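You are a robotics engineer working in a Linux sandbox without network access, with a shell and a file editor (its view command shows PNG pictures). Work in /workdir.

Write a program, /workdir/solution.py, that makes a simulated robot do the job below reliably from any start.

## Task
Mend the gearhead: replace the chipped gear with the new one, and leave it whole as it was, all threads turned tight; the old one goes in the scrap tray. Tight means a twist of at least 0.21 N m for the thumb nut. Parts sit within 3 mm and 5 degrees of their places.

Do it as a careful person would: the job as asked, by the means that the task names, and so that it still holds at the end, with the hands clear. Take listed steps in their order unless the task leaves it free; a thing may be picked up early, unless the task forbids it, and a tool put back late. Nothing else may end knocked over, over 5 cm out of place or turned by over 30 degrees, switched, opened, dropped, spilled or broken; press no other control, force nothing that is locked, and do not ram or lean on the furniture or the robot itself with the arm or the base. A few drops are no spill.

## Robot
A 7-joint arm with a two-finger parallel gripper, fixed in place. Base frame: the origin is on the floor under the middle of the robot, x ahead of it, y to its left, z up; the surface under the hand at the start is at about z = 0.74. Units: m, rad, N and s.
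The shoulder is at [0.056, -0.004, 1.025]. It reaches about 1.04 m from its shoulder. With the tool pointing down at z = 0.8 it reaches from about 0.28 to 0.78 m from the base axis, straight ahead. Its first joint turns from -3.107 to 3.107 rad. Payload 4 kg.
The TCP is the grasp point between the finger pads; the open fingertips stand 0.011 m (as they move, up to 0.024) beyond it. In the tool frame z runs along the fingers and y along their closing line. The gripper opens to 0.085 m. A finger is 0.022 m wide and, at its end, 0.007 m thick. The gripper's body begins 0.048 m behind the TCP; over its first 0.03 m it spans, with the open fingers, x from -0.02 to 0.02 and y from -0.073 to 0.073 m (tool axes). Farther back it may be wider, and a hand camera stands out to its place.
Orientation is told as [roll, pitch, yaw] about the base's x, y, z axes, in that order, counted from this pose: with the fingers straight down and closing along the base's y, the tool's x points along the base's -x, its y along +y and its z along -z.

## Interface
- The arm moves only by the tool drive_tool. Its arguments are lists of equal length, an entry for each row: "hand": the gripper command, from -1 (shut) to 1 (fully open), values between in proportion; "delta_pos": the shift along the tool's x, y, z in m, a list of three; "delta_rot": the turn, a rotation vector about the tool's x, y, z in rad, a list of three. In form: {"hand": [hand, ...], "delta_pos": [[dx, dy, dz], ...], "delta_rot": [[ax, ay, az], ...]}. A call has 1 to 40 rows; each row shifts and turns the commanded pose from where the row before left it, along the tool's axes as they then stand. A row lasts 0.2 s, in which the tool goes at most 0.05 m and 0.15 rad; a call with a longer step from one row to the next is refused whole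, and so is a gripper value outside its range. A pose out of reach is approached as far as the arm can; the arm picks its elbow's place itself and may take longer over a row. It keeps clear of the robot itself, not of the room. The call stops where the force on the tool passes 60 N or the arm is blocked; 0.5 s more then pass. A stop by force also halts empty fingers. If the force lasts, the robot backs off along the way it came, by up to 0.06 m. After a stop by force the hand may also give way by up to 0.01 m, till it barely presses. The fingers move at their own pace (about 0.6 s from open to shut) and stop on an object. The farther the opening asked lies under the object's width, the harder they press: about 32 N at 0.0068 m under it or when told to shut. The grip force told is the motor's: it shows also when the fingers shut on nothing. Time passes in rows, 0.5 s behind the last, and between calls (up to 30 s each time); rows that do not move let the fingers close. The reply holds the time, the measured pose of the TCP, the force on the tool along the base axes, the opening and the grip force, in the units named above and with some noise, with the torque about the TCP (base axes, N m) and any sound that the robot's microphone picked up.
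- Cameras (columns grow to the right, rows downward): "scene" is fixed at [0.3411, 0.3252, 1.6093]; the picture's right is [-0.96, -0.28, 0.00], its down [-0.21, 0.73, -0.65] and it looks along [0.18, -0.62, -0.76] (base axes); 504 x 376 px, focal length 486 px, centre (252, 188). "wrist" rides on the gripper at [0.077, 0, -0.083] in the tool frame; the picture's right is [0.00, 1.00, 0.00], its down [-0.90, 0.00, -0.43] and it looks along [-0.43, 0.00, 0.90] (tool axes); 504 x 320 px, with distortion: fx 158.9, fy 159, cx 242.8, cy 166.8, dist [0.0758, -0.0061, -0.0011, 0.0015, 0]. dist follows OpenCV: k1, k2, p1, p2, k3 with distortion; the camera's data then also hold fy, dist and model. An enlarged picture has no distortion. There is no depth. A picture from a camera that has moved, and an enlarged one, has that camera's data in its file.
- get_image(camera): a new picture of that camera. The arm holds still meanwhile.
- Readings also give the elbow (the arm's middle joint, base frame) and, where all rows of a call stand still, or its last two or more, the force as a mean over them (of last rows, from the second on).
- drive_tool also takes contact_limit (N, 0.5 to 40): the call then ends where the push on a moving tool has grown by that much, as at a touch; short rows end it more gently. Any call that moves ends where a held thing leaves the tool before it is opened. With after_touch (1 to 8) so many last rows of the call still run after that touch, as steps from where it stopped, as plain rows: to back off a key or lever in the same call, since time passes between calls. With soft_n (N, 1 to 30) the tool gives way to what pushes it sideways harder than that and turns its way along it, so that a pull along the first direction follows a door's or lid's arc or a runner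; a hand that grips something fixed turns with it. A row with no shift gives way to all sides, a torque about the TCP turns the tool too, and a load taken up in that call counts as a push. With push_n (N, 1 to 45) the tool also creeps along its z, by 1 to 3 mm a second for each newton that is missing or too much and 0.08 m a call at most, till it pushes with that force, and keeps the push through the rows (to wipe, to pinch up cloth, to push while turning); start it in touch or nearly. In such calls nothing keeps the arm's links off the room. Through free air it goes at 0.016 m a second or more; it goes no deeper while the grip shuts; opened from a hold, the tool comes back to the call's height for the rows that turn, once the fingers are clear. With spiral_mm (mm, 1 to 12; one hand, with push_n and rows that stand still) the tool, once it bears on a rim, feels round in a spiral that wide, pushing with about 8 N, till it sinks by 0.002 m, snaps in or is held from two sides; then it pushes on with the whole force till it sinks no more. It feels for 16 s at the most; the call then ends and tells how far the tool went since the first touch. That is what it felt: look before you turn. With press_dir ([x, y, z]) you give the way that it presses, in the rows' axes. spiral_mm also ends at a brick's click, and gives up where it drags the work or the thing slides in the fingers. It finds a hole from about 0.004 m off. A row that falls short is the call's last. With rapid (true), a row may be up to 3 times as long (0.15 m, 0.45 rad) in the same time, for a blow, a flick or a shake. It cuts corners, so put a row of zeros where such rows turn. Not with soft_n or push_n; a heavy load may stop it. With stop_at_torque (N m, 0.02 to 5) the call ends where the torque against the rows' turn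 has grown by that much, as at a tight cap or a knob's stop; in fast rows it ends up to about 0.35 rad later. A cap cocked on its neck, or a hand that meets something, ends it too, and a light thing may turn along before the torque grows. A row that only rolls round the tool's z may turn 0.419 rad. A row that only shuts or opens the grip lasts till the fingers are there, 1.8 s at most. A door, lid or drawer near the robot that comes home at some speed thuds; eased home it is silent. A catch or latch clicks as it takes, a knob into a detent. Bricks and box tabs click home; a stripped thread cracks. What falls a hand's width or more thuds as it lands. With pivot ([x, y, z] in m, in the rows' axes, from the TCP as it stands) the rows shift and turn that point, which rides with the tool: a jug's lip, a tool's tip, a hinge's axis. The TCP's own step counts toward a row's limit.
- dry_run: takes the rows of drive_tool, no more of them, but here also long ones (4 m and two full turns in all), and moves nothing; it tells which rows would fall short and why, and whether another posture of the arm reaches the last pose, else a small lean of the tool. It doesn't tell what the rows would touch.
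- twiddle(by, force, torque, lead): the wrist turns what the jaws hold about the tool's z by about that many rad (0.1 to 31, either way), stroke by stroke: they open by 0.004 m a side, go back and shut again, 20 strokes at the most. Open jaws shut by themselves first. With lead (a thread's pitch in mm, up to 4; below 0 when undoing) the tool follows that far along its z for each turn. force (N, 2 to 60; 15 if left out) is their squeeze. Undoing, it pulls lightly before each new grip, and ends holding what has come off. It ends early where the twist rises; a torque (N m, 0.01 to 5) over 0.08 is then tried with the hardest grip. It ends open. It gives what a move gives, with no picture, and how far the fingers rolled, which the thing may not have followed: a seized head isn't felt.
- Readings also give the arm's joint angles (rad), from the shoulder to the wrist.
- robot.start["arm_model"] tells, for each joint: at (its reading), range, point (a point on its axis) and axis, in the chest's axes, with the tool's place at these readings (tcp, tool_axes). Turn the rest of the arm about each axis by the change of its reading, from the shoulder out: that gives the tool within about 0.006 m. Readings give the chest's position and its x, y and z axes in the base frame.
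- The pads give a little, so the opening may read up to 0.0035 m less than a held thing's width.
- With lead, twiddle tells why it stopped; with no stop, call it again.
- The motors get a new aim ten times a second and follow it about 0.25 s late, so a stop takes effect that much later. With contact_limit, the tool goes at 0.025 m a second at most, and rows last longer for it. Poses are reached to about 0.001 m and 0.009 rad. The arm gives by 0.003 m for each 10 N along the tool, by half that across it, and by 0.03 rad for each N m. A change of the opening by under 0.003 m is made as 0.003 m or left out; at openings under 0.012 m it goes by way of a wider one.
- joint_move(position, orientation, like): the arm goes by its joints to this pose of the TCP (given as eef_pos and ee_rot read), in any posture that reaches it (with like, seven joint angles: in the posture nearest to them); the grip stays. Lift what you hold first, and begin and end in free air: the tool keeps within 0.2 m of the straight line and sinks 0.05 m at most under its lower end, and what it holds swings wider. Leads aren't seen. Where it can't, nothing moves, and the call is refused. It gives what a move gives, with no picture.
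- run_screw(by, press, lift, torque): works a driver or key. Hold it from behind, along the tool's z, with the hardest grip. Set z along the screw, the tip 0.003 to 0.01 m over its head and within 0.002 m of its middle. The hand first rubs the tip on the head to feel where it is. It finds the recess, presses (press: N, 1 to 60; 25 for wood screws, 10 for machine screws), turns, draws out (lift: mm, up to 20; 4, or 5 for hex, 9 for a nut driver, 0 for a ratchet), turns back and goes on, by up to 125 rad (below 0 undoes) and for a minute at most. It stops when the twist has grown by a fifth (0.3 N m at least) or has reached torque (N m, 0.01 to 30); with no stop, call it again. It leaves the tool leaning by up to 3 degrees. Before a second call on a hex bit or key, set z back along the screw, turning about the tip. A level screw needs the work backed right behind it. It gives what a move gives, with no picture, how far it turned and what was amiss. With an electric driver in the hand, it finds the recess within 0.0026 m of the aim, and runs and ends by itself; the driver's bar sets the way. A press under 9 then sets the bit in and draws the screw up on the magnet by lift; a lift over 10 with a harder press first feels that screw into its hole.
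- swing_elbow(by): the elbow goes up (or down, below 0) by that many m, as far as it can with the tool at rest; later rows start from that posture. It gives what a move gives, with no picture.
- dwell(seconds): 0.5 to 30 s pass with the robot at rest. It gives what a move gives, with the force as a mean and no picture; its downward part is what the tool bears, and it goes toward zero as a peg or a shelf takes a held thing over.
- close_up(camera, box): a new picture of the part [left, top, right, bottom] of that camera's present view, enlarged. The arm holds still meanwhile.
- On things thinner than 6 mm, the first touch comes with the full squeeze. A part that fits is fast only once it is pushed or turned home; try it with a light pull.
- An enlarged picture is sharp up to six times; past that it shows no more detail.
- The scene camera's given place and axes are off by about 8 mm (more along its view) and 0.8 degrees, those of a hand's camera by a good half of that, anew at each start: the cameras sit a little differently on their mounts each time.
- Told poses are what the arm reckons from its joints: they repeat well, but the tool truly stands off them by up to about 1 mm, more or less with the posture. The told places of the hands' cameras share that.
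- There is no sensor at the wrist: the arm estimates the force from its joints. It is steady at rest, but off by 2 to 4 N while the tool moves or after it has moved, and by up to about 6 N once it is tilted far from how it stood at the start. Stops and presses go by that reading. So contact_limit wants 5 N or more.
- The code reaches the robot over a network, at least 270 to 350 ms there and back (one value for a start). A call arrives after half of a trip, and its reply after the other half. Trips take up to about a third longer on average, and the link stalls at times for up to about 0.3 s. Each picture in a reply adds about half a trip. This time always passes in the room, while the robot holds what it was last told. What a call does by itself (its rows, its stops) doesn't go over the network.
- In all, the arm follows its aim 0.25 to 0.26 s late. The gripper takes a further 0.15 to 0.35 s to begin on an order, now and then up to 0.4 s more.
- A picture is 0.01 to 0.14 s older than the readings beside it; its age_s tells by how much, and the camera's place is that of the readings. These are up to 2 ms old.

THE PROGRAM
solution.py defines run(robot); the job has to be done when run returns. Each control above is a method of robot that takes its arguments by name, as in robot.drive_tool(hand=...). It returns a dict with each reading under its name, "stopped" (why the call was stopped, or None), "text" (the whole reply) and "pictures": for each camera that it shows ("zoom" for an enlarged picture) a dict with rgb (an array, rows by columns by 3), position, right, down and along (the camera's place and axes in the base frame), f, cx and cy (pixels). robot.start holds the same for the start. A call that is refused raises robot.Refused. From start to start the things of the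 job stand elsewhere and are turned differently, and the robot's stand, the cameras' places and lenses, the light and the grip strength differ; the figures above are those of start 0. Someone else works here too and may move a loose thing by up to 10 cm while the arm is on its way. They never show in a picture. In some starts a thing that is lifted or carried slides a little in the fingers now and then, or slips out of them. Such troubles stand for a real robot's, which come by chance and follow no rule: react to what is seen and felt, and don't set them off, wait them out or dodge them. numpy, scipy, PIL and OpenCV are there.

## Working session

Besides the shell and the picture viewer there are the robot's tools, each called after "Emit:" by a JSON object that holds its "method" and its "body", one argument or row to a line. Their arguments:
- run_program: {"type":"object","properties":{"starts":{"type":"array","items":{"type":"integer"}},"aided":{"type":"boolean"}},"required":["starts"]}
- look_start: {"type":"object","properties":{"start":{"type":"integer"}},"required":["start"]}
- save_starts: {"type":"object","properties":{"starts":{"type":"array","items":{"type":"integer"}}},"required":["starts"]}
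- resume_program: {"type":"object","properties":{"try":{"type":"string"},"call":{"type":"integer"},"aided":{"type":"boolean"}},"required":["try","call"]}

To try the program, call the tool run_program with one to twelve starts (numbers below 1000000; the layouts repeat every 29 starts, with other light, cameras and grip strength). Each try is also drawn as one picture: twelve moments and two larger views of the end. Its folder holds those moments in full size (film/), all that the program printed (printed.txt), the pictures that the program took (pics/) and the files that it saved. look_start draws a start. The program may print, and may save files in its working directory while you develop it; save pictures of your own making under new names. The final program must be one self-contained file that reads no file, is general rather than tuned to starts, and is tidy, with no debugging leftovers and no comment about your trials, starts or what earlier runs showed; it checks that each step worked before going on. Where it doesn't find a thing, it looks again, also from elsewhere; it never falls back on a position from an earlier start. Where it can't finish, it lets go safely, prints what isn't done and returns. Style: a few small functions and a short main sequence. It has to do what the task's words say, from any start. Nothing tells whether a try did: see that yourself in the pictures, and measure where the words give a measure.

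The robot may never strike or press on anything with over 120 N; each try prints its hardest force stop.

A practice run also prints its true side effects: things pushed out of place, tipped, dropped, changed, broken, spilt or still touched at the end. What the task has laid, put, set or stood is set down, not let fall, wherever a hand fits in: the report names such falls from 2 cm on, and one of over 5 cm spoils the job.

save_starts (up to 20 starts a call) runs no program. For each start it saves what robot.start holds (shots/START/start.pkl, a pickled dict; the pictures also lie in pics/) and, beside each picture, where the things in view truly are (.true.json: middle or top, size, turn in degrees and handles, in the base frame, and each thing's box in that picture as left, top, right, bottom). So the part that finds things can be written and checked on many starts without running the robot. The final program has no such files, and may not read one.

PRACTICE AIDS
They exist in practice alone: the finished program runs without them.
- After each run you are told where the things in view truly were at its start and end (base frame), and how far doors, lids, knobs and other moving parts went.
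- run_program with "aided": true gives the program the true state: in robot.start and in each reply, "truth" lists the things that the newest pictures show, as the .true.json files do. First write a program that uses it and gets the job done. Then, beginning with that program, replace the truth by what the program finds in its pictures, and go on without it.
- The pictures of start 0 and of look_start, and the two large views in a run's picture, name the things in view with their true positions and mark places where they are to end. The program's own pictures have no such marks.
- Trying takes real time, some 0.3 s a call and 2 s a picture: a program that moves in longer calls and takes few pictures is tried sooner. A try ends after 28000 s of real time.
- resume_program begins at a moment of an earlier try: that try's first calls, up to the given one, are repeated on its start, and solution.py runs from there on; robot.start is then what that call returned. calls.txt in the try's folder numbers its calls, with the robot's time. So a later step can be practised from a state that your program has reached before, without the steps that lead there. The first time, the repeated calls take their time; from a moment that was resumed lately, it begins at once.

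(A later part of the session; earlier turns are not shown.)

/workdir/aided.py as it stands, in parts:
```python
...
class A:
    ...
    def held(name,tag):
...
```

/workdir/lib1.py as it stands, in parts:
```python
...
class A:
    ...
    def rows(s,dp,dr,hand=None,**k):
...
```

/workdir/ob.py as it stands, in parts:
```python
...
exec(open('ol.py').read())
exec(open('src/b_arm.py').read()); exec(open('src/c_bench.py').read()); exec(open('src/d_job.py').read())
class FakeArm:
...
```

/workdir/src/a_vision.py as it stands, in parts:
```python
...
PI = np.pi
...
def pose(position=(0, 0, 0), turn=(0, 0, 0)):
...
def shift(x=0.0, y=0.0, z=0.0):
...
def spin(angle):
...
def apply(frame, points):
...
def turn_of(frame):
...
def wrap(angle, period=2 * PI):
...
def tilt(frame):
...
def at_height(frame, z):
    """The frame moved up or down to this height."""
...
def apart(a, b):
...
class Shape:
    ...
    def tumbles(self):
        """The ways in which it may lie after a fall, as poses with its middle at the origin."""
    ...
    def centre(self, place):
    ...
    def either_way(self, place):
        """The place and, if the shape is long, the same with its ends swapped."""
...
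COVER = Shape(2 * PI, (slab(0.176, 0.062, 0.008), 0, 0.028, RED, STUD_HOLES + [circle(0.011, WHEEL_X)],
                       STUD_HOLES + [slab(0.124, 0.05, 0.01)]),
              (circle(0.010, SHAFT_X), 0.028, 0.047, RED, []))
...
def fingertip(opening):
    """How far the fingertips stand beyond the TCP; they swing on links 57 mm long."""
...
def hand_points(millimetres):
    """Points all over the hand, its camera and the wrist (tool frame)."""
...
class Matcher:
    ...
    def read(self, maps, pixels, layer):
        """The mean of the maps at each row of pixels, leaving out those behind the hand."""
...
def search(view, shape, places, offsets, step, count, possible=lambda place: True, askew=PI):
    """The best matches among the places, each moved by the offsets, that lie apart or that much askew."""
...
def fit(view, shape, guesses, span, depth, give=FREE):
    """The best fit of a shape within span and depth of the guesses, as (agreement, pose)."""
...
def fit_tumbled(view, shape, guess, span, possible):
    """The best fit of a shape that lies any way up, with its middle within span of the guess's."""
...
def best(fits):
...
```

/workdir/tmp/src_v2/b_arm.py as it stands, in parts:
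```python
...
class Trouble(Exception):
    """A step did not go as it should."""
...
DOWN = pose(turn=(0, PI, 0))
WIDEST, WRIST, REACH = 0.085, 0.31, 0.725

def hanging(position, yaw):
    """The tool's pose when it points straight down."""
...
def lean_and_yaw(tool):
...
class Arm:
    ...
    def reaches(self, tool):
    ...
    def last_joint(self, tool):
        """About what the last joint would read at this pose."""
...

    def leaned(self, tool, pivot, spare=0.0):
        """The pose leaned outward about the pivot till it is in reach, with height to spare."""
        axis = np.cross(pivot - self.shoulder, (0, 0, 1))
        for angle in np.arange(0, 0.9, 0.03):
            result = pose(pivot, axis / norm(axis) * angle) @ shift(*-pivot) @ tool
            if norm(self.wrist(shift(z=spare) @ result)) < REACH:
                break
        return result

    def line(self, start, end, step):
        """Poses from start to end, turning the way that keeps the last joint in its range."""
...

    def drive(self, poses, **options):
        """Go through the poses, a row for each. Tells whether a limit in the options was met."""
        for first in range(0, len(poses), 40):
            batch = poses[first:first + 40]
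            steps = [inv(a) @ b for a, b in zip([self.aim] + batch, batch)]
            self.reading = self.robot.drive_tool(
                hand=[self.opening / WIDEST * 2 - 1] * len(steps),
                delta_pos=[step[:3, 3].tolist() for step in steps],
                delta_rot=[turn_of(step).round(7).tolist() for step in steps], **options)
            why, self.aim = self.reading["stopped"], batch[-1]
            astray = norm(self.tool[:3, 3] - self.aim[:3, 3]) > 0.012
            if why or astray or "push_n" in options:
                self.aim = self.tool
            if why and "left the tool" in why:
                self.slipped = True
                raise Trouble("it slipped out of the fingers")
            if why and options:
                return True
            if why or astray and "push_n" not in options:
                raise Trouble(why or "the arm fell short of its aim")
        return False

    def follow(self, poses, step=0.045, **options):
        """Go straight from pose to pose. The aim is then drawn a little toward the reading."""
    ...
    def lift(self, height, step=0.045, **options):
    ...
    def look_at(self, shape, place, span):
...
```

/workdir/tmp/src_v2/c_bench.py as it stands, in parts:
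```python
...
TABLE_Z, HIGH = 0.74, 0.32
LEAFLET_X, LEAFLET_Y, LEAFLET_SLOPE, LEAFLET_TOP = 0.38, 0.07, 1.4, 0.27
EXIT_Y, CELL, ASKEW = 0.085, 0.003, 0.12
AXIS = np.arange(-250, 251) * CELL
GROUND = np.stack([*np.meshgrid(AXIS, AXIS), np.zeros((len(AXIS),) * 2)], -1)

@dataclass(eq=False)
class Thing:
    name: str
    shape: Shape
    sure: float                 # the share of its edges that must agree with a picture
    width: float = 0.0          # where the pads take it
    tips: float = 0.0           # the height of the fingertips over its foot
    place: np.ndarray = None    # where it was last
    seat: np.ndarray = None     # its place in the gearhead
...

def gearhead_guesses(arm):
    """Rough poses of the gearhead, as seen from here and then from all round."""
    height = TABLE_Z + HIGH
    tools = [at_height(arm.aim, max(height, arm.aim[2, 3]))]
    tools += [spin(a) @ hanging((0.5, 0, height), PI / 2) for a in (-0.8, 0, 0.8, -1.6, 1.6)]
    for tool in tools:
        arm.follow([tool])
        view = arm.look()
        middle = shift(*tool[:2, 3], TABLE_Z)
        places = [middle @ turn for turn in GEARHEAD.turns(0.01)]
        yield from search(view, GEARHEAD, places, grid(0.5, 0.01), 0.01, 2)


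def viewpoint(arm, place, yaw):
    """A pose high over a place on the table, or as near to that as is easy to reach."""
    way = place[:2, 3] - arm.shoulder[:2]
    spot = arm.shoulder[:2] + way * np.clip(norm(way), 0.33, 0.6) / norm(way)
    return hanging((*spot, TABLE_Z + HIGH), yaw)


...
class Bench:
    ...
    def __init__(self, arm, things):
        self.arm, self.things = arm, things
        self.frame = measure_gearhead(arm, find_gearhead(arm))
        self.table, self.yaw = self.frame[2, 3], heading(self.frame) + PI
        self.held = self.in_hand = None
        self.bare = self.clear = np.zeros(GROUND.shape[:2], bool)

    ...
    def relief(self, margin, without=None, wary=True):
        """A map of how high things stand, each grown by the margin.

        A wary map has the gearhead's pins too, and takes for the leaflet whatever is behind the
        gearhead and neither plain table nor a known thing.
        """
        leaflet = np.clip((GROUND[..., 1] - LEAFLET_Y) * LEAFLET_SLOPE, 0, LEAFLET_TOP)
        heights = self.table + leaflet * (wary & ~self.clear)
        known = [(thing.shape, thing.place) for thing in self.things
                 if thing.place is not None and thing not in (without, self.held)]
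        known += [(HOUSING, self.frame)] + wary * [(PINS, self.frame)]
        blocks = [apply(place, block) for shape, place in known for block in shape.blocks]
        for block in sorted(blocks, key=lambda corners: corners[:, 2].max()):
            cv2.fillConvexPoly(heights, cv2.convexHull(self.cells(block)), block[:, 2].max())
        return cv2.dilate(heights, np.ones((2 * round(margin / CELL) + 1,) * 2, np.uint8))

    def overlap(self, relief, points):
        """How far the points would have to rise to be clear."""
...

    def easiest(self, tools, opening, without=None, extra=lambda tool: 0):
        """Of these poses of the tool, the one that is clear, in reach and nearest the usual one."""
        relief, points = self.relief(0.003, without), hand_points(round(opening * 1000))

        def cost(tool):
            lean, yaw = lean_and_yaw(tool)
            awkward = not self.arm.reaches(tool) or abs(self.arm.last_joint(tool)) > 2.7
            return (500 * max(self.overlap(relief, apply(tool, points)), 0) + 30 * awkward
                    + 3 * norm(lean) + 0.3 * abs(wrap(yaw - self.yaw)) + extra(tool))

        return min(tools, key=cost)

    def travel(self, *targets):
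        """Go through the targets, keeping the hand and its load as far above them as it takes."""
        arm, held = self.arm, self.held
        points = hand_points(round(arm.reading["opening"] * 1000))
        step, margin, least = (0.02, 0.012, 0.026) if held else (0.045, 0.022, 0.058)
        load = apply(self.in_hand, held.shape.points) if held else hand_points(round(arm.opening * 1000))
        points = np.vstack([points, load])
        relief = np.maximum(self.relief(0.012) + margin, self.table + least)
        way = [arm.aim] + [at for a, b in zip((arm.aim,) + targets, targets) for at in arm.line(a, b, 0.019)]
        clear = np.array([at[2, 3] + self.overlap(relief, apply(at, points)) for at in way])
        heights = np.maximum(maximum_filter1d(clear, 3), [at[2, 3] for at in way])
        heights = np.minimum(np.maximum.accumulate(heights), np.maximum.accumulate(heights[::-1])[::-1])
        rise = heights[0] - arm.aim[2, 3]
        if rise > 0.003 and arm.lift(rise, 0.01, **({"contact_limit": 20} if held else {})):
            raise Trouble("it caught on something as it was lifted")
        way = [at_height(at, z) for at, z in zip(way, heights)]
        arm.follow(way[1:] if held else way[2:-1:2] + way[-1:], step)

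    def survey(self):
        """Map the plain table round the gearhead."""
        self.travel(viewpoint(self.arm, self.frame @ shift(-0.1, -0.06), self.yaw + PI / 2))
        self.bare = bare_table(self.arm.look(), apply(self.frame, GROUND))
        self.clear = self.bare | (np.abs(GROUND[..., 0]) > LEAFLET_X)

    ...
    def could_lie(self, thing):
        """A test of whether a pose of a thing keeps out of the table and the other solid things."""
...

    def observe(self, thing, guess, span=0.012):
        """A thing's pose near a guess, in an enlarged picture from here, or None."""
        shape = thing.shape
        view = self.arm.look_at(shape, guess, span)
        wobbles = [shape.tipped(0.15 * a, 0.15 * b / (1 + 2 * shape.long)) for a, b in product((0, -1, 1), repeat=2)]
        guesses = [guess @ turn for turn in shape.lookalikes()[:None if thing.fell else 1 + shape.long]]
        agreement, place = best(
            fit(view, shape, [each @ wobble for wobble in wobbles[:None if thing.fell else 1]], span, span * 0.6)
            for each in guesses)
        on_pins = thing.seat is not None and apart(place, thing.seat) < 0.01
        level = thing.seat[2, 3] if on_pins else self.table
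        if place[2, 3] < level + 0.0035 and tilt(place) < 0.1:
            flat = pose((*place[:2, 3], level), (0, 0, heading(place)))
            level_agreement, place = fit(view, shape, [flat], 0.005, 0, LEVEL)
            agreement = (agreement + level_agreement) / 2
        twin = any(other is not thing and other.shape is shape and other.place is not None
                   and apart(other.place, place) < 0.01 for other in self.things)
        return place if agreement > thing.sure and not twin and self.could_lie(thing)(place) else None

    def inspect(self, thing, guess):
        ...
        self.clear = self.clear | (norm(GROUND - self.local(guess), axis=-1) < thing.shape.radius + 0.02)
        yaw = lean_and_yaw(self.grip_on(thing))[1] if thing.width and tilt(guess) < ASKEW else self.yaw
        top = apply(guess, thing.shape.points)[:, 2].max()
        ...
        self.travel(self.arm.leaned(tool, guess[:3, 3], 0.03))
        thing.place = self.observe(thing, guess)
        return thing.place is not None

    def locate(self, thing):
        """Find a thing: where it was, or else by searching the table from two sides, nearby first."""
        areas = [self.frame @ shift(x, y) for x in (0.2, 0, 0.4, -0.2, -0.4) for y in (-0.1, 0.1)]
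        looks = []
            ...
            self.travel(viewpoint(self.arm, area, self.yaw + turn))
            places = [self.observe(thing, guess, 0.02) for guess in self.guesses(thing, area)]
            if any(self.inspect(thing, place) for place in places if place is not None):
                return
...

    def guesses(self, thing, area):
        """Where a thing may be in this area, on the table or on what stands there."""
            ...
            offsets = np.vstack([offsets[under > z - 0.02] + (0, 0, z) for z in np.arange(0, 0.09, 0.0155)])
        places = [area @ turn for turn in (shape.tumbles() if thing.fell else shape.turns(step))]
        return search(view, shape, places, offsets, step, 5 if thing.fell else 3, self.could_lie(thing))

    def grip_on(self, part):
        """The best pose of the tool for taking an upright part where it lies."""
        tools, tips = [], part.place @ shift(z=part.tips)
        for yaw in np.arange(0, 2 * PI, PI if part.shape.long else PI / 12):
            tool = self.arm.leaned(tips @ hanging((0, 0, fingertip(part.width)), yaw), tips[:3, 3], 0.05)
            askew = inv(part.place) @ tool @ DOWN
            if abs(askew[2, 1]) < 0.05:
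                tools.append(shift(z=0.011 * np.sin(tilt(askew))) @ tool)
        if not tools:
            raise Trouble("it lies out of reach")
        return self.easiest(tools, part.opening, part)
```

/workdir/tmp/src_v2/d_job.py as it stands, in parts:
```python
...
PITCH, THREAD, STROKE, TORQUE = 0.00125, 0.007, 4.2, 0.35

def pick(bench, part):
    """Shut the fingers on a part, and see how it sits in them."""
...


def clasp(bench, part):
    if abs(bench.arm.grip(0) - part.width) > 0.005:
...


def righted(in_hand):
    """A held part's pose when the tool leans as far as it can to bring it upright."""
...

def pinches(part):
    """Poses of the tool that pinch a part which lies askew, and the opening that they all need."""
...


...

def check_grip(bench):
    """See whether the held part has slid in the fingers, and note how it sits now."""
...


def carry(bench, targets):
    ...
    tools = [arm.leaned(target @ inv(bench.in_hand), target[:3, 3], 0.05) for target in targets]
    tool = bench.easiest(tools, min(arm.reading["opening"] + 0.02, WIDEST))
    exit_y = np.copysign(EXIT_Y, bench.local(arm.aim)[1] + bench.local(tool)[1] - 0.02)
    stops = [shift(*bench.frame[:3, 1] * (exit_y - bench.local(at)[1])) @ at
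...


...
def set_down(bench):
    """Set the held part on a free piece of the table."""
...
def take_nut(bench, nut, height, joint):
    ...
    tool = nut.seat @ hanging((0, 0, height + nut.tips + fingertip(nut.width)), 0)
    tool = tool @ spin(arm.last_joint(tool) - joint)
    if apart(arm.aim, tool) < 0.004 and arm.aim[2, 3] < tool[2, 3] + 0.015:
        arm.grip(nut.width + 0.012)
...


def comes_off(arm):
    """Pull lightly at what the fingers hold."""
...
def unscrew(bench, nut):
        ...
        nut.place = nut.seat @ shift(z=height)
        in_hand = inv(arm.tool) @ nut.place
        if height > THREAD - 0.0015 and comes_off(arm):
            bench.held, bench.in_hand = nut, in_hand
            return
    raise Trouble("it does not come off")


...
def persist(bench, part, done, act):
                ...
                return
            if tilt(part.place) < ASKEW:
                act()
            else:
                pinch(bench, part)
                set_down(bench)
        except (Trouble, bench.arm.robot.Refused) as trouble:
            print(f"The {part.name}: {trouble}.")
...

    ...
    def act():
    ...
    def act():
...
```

```bash
cd /workdir && sed -i 's/slab(0.124, 0.05, 0.01)/slab(0.126, 0.054, 0.007)/' src/a_vision.py && python3 - <<'EOF'
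def rep(a,b):
    global s
    assert s.count(a)==1,(s.count(a),a)
    s=s.replace(a,b)
def between(a,b,new):
    global s
    i=s.index(a); j=s.index(b,i); s=s[:i]+new+s[j:]

s=open('src/b_arm.py').read()
rep('''    def leaned(self''','''    def wound(self, tool, low, high):
        """The pose, rolled as little as it takes to bring the last joint between these angles."""
        joint = self.last_joint(tool)
        return tool @ spin(joint - np.clip(joint, low, high))

    def leaned(self''')
between('    def drive(self','            why, self.aim','''    def rows(self, poses):
        steps = [inv(a) @ b for a, b in zip([self.aim] + poses, poses)]
        return {"hand": [self.opening / WIDEST * 2 - 1] * len(steps),
                "delta_pos": [step[:3, 3].tolist() for step in steps],
                "delta_rot": [turn_of(step).round(7).tolist() for step in steps]}

    def manages(self, tool):
        """Whether the joints allow the way to this pose, and down to it from a little above."""
        way = self.line(self.aim, shift(z=0.035) @ tool, 0.1)[::-3][::-1] + [tool]
        return "short" not in self.robot.dry_run(**self.rows(way))["text"]

    def drive(self, poses, **options):
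        """Go through the poses, a row for each. Tells whether a limit in the options was met."""
        for first in range(0, len(poses), 40):
            batch = poses[first:first + 40]
            self.reading = self.robot.drive_tool(**self.rows(batch), **options)
''')
rep('WIDEST, WRIST, REACH = 0.085, 0.31, 0.725','WIDEST, WRIST, REACH, ROLL = 0.085, 0.31, 0.725, 2.7')
open('src/b_arm.py','w').write(s)

s=open('src/c_bench.py').read()
rep('''    return hanging((*spot, TABLE_Z + HIGH), yaw)''','''    return arm.wound(hanging((*spot, TABLE_Z + HIGH), yaw), -ROLL, ROLL)''')
rep('''        self.held = self.in_hand = None
''','''        self.held, self.in_hand, self.failed = None, None, []
''')
rep('''        A wary map has the gearhead's pins too, and takes for the leaflet whatever is behind the
        gearhead and neither plain table nor a known thing.
''','''        Only a wary map has the gearhead's pins and the tray. It takes for the leaflet whatever is
        behind the gearhead and neither plain table nor a known thing.
''')
rep('''                 if thing.place is not None and thing not in (without, self.held)]''','''                 if thing.place is not None and thing not in (without, self.held) and (wary or thing.width)]''')
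between('    def easiest(self','    def travel(self','''    def easiest(self, grips, without=None):
        """The grip that is clear, in reach, nearest the usual one, and unlike those that have failed."""
        close, wide = self.relief(0, without), self.relief(0.003, without)

        def cost(grip):
            points = apply(grip.tool, hand_points(round(grip.opening * 1000)))
            lean, yaw = lean_and_yaw(grip.tool)
            awkward = not self.arm.reaches(grip.tool) or abs(self.arm.last_joint(grip.tool)) > ROLL
            failures = sum(apart(grip.tool, tool) < 0.015 and abs(grip.tool[:3, 1] @ tool[:3, 1]) > 0.95
                           for tool in self.failed)
            return (500 * max(self.overlap(close, points), 0) + 200 * max(self.overlap(wide, points), 0)
                    + 30 * awkward + 5 * failures + 3 * norm(lean) + 0.3 * abs(wrap(yaw - self.yaw)) + grip.cost)

        for grip in sorted(grips, key=cost)[:15]:
            if self.arm.manages(grip.tool):
                return grip
        raise Trouble("it is out of reach")

''')
rep('''(0.02, 0.012, 0.026) if held''','''(0.02, 0.012 + 0.02 * held.fell, 0.026) if held''')
rep('''        way = [at_height(at, z) for at, z in zip(way, heights)]
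''','''        way = [at_height(at, z) for at, z in zip(way, heights)]
        way = [arm.leaned(at, at[:3, 3]) for at in way]
''')
rep('apply(self.frame, GROUND))\n','apply(self.frame, GROUND), self.bare)\n')
between('    def observe(self','        on_pins = ','''    def observe(self, thing, guess, span=0.012):
        """A thing's pose near a guess, in an enlarged picture from here, or None."""
        shape, possible = thing.shape, self.could_lie(thing)
        view = self.arm.look_at(shape, guess, span + 0.008 * thing.fell)
        if thing.fell:
            agreement, place = fit_tumbled(view, shape, guess, span + 0.004, possible)
        else:
            agreement, place = best(fit(view, shape, [way], span, span * 0.6) for way in shape.either_way(guess))
''')
rep('''        return place if agreement > thing.sure and not twin and self.could_lie(thing)(place) else None
''','''        sure = agreement > (0.74 if tilt(place) > ASKEW else thing.sure)
        return place if sure and possible(place) and not twin else None
''')
between('        yaw = lean_and_yaw(self.grip_on','        thing.place = self.observe','''        yaw = lean_and_yaw(self.grip_on(thing).tool)[1] if thing.width and not thing.fell else self.yaw
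        top = apply(guess, thing.shape.points)[:, 2].max()
        tool = hanging((*thing.shape.centre(guess)[:2], top + 0.055 + 0.3 * thing.shape.radius), yaw)
        self.travel(self.arm.wound(self.arm.leaned(tool, guess[:3, 3], 0.03), -ROLL, ROLL))
''')
rep('''        thing.place = self.observe(thing, guess)
        return thing.place is not None
''','''        thing.place = self.observe(thing, guess)
        if thing.place is not None:
            thing.fell = tilt(thing.place) > ASKEW
        return thing.place is not None
''')
rep('''            places = [self.observe(thing, guess, 0.02) for guess in self.guesses(thing, area)]
''','''            places = [self.observe(thing, guess, 0.016) for guess in self.guesses(thing, area)]
''')
rep('''        places = [area @ turn for turn in (shape.tumbles() if thing.fell else shape.turns(step))]
        return search(view, shape, places, offsets, step, 5 if thing.fell else 3, self.could_lie(thing))
''','''        places = map(shape.resting, shape.tumbles()) if thing.fell else shape.turns(step)
        count = 6 if thing.fell and not shape.long else 3
        return search(view, shape, [area @ place for place in places], offsets, step, count, self.could_lie(thing))
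''')
i=s.index('    def grip_on(self')
s=s[:i]+'''    def grip_on(self, part):
        """The best grip for taking a part, square on, that lies about upright."""
        grips, tips = [], part.place @ shift(z=part.tips)
        for yaw in np.arange(0, 2 * PI, PI if part.shape.long else PI / 12):
            tool = self.arm.leaned(tips @ hanging((0, 0, fingertip(part.width)), yaw), tips[:3, 3], 0.05)
            askew = inv(part.place) @ tool @ DOWN
            if abs(askew[2, 1]) < 0.05:
                tool = shift(z=0.011 * np.sin(tilt(askew))) @ tool
                grips += [Grip(tool, part.opening), Grip(tool @ shift(z=-0.003), part.width + 0.008, 1)]
        return self.easiest(grips, part)
'''
rep('''def gearhead_guesses(arm):''','''@dataclass
class Grip:
    tool: np.ndarray
    opening: float
    cost: float = 0.0


def gearhead_guesses(arm):''')
rep('EXIT_Y, CELL, ASKEW = 0.085, 0.003, 0.12','EXIT_Y, CELL, ASKEW = 0.085, 0.003, 0.5')
open('src/c_bench.py','w').write(s)

s=open('src/d_job.py').read()
between('def pick(bench','def clasp(','''def reach_for(bench, grip):
    """Bring the open fingers to a grip. Tells whether they met something on the way."""
    bench.arm.opening, before = grip.opening, grip.tool @ shift(z=-0.02)
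    bench.failed.append(grip.tool)
    bench.travel(before)
    return bench.arm.follow([before, grip.tool], 0.004, contact_limit=9)


def hold(bench, part, place):
    bench.held, bench.in_hand, bench.failed = part, inv(bench.arm.tool) @ place, []


def pick(bench, part):
    """Shut the fingers on a part, and see how it sits in them."""
    if reach_for(bench, bench.grip_on(part)):
        raise Trouble("the fingers met something on the way to it")
    clasp(bench, part)
    place = bench.observe(part, part.place)
    if place is None:
        raise Trouble("it is not in the fingers as it should be")
    hold(bench, part, place)


''')
between('def pinches(part)','def check_grip(','''def pinches(arm, part):
    """Grips on a part that lies askew; those cost least that let it be set down most nearly upright."""
    shape, body = part.shape, apply(part.place, part.shape.blocks[0])
    axis = part.place[:3, 0 if shape.long else 2]
    middle, yaw = body.mean(0), np.arctan2(axis[1], axis[0])
    if shape.long:
        middle -= 0.035 * axis
        body -= np.outer((body - middle) @ axis, axis)
        roll = wrap(np.arctan2(part.place[2, 1], part.place[2, 2]), PI / 2)
        turns = [pose(turn=(0, 0, yaw)) @ pose(turn=(lean, 0, 0)) @ spin(end) @ DOWN
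                 for lean in (0, roll, roll - np.copysign(PI / 2, roll)) for end in (0, PI) if abs(lean) < 0.9]
    else:
        turns = [hanging((0, 0, 0), yaw + side) @ pose(turn=(0, -lean, 0)) for lean in (0, 0.3, 0.55)
                 for side in np.arange(0, 2 * PI, PI / 12 if abs(axis[2]) > 0.95 else PI / 2)]
    for turn, (bite, cost) in product(turns, ((0.014, 0), (0.009, 0.5), (0.005, 1.5))):
        tool = arm.leaned(shift(*middle) @ turn, middle, 0.08)
        _, y, z = apply(inv(tool), body).T
        touch = max(z[side * y > (side * y).max() - 0.0015].min() for side in (1, -1))
        tool = tool @ shift(z=touch + bite - fingertip(np.ptp(y)))
        cost += 8 * tilt(righted(inv(tool) @ part.place))
        yield from (Grip(tool, min(np.ptp(y) + gap, WIDEST), cost + 0.01 / gap) for gap in (0.016, 0.008))


def pinch(bench, part):
    """Take a part that lies askew. It may turn as the fingers shut."""
    arm = bench.arm
    if reach_for(bench, bench.easiest(pinches(arm, part), part)):
        arm.lift(0.002)
    if arm.grip(0) < 0.004:
        raise Trouble("the fingers missed it")
    place = bench.observe(part, part.place)
    hold(bench, part, part.place if place is None else place)


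''')
rep('''    tool = bench.easiest(tools, min(arm.reading["opening"] + 0.02, WIDEST))
''','''    tool = bench.easiest(Grip(tool, min(arm.reading["opening"] + 0.02, WIDEST)) for tool in tools).tool
''')
rep('''    tool = tool @ spin(arm.last_joint(tool) - joint)
''','''    tool = arm.wound(tool, joint, joint)
''')
rep('''        in_hand = inv(arm.tool) @ nut.place
        if height > THREAD - 0.0015 and comes_off(arm):
            bench.held, bench.in_hand = nut, in_hand
            return
''','''        in_hand = inv(arm.tool) @ nut.place
        if height > THREAD - 0.0015 and comes_off(arm):
            return hold(bench, nut, arm.tool @ in_hand)
''')
rep('''            if tilt(part.place) < ASKEW:
                act()
            else:
                pinch(bench, part)
                set_down(bench)
''','''            if part.fell:
                pinch(bench, part)
                set_down(bench)
            else:
                act()
''')
open('src/d_job.py','w').write(s)
EOF
grep -n "fell" src/*.py | cut -c1-150
```

```text
src/b_arm.py:104:                raise Trouble(why or "the arm fell short of its aim")
src/c_bench.py:21:    fell: bool = False          # whether it may lie any way up
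src/c_bench.py:154:        step, margin, least = (0.02, 0.012 + 0.02 * held.fell, 0.026) if held else (0.045, 0.022, 0.058)
src/c_bench.py:206:        view = self.arm.look_at(shape, guess, span + 0.008 * thing.fell)
src/c_bench.py:207:        if thing.fell:
src/c_bench.py:226:        yaw = lean_and_yaw(self.grip_on(thing).tool)[1] if thing.width and not thing.fell else self.yaw
src/c_bench.py:232:            thing.fell = tilt(thing.place) > ASKEW
src/c_bench.py:246:            thing.fell |= turn > 0 and thing.width > 0
src/c_bench.py:258:        if thing.fell:
src/c_bench.py:262:        places = map(shape.resting, shape.tumbles()) if thing.fell else shape.turns(step)
src/c_bench.py:263:        count = 6 if thing.fell and not shape.long else 3
src/d_job.py:272:            if part.fell:
src/d_job.py:279:            part.fell = True
src/x_drop.py:51:    if _D["looks"] > (5 if thing.fell else 12):
```

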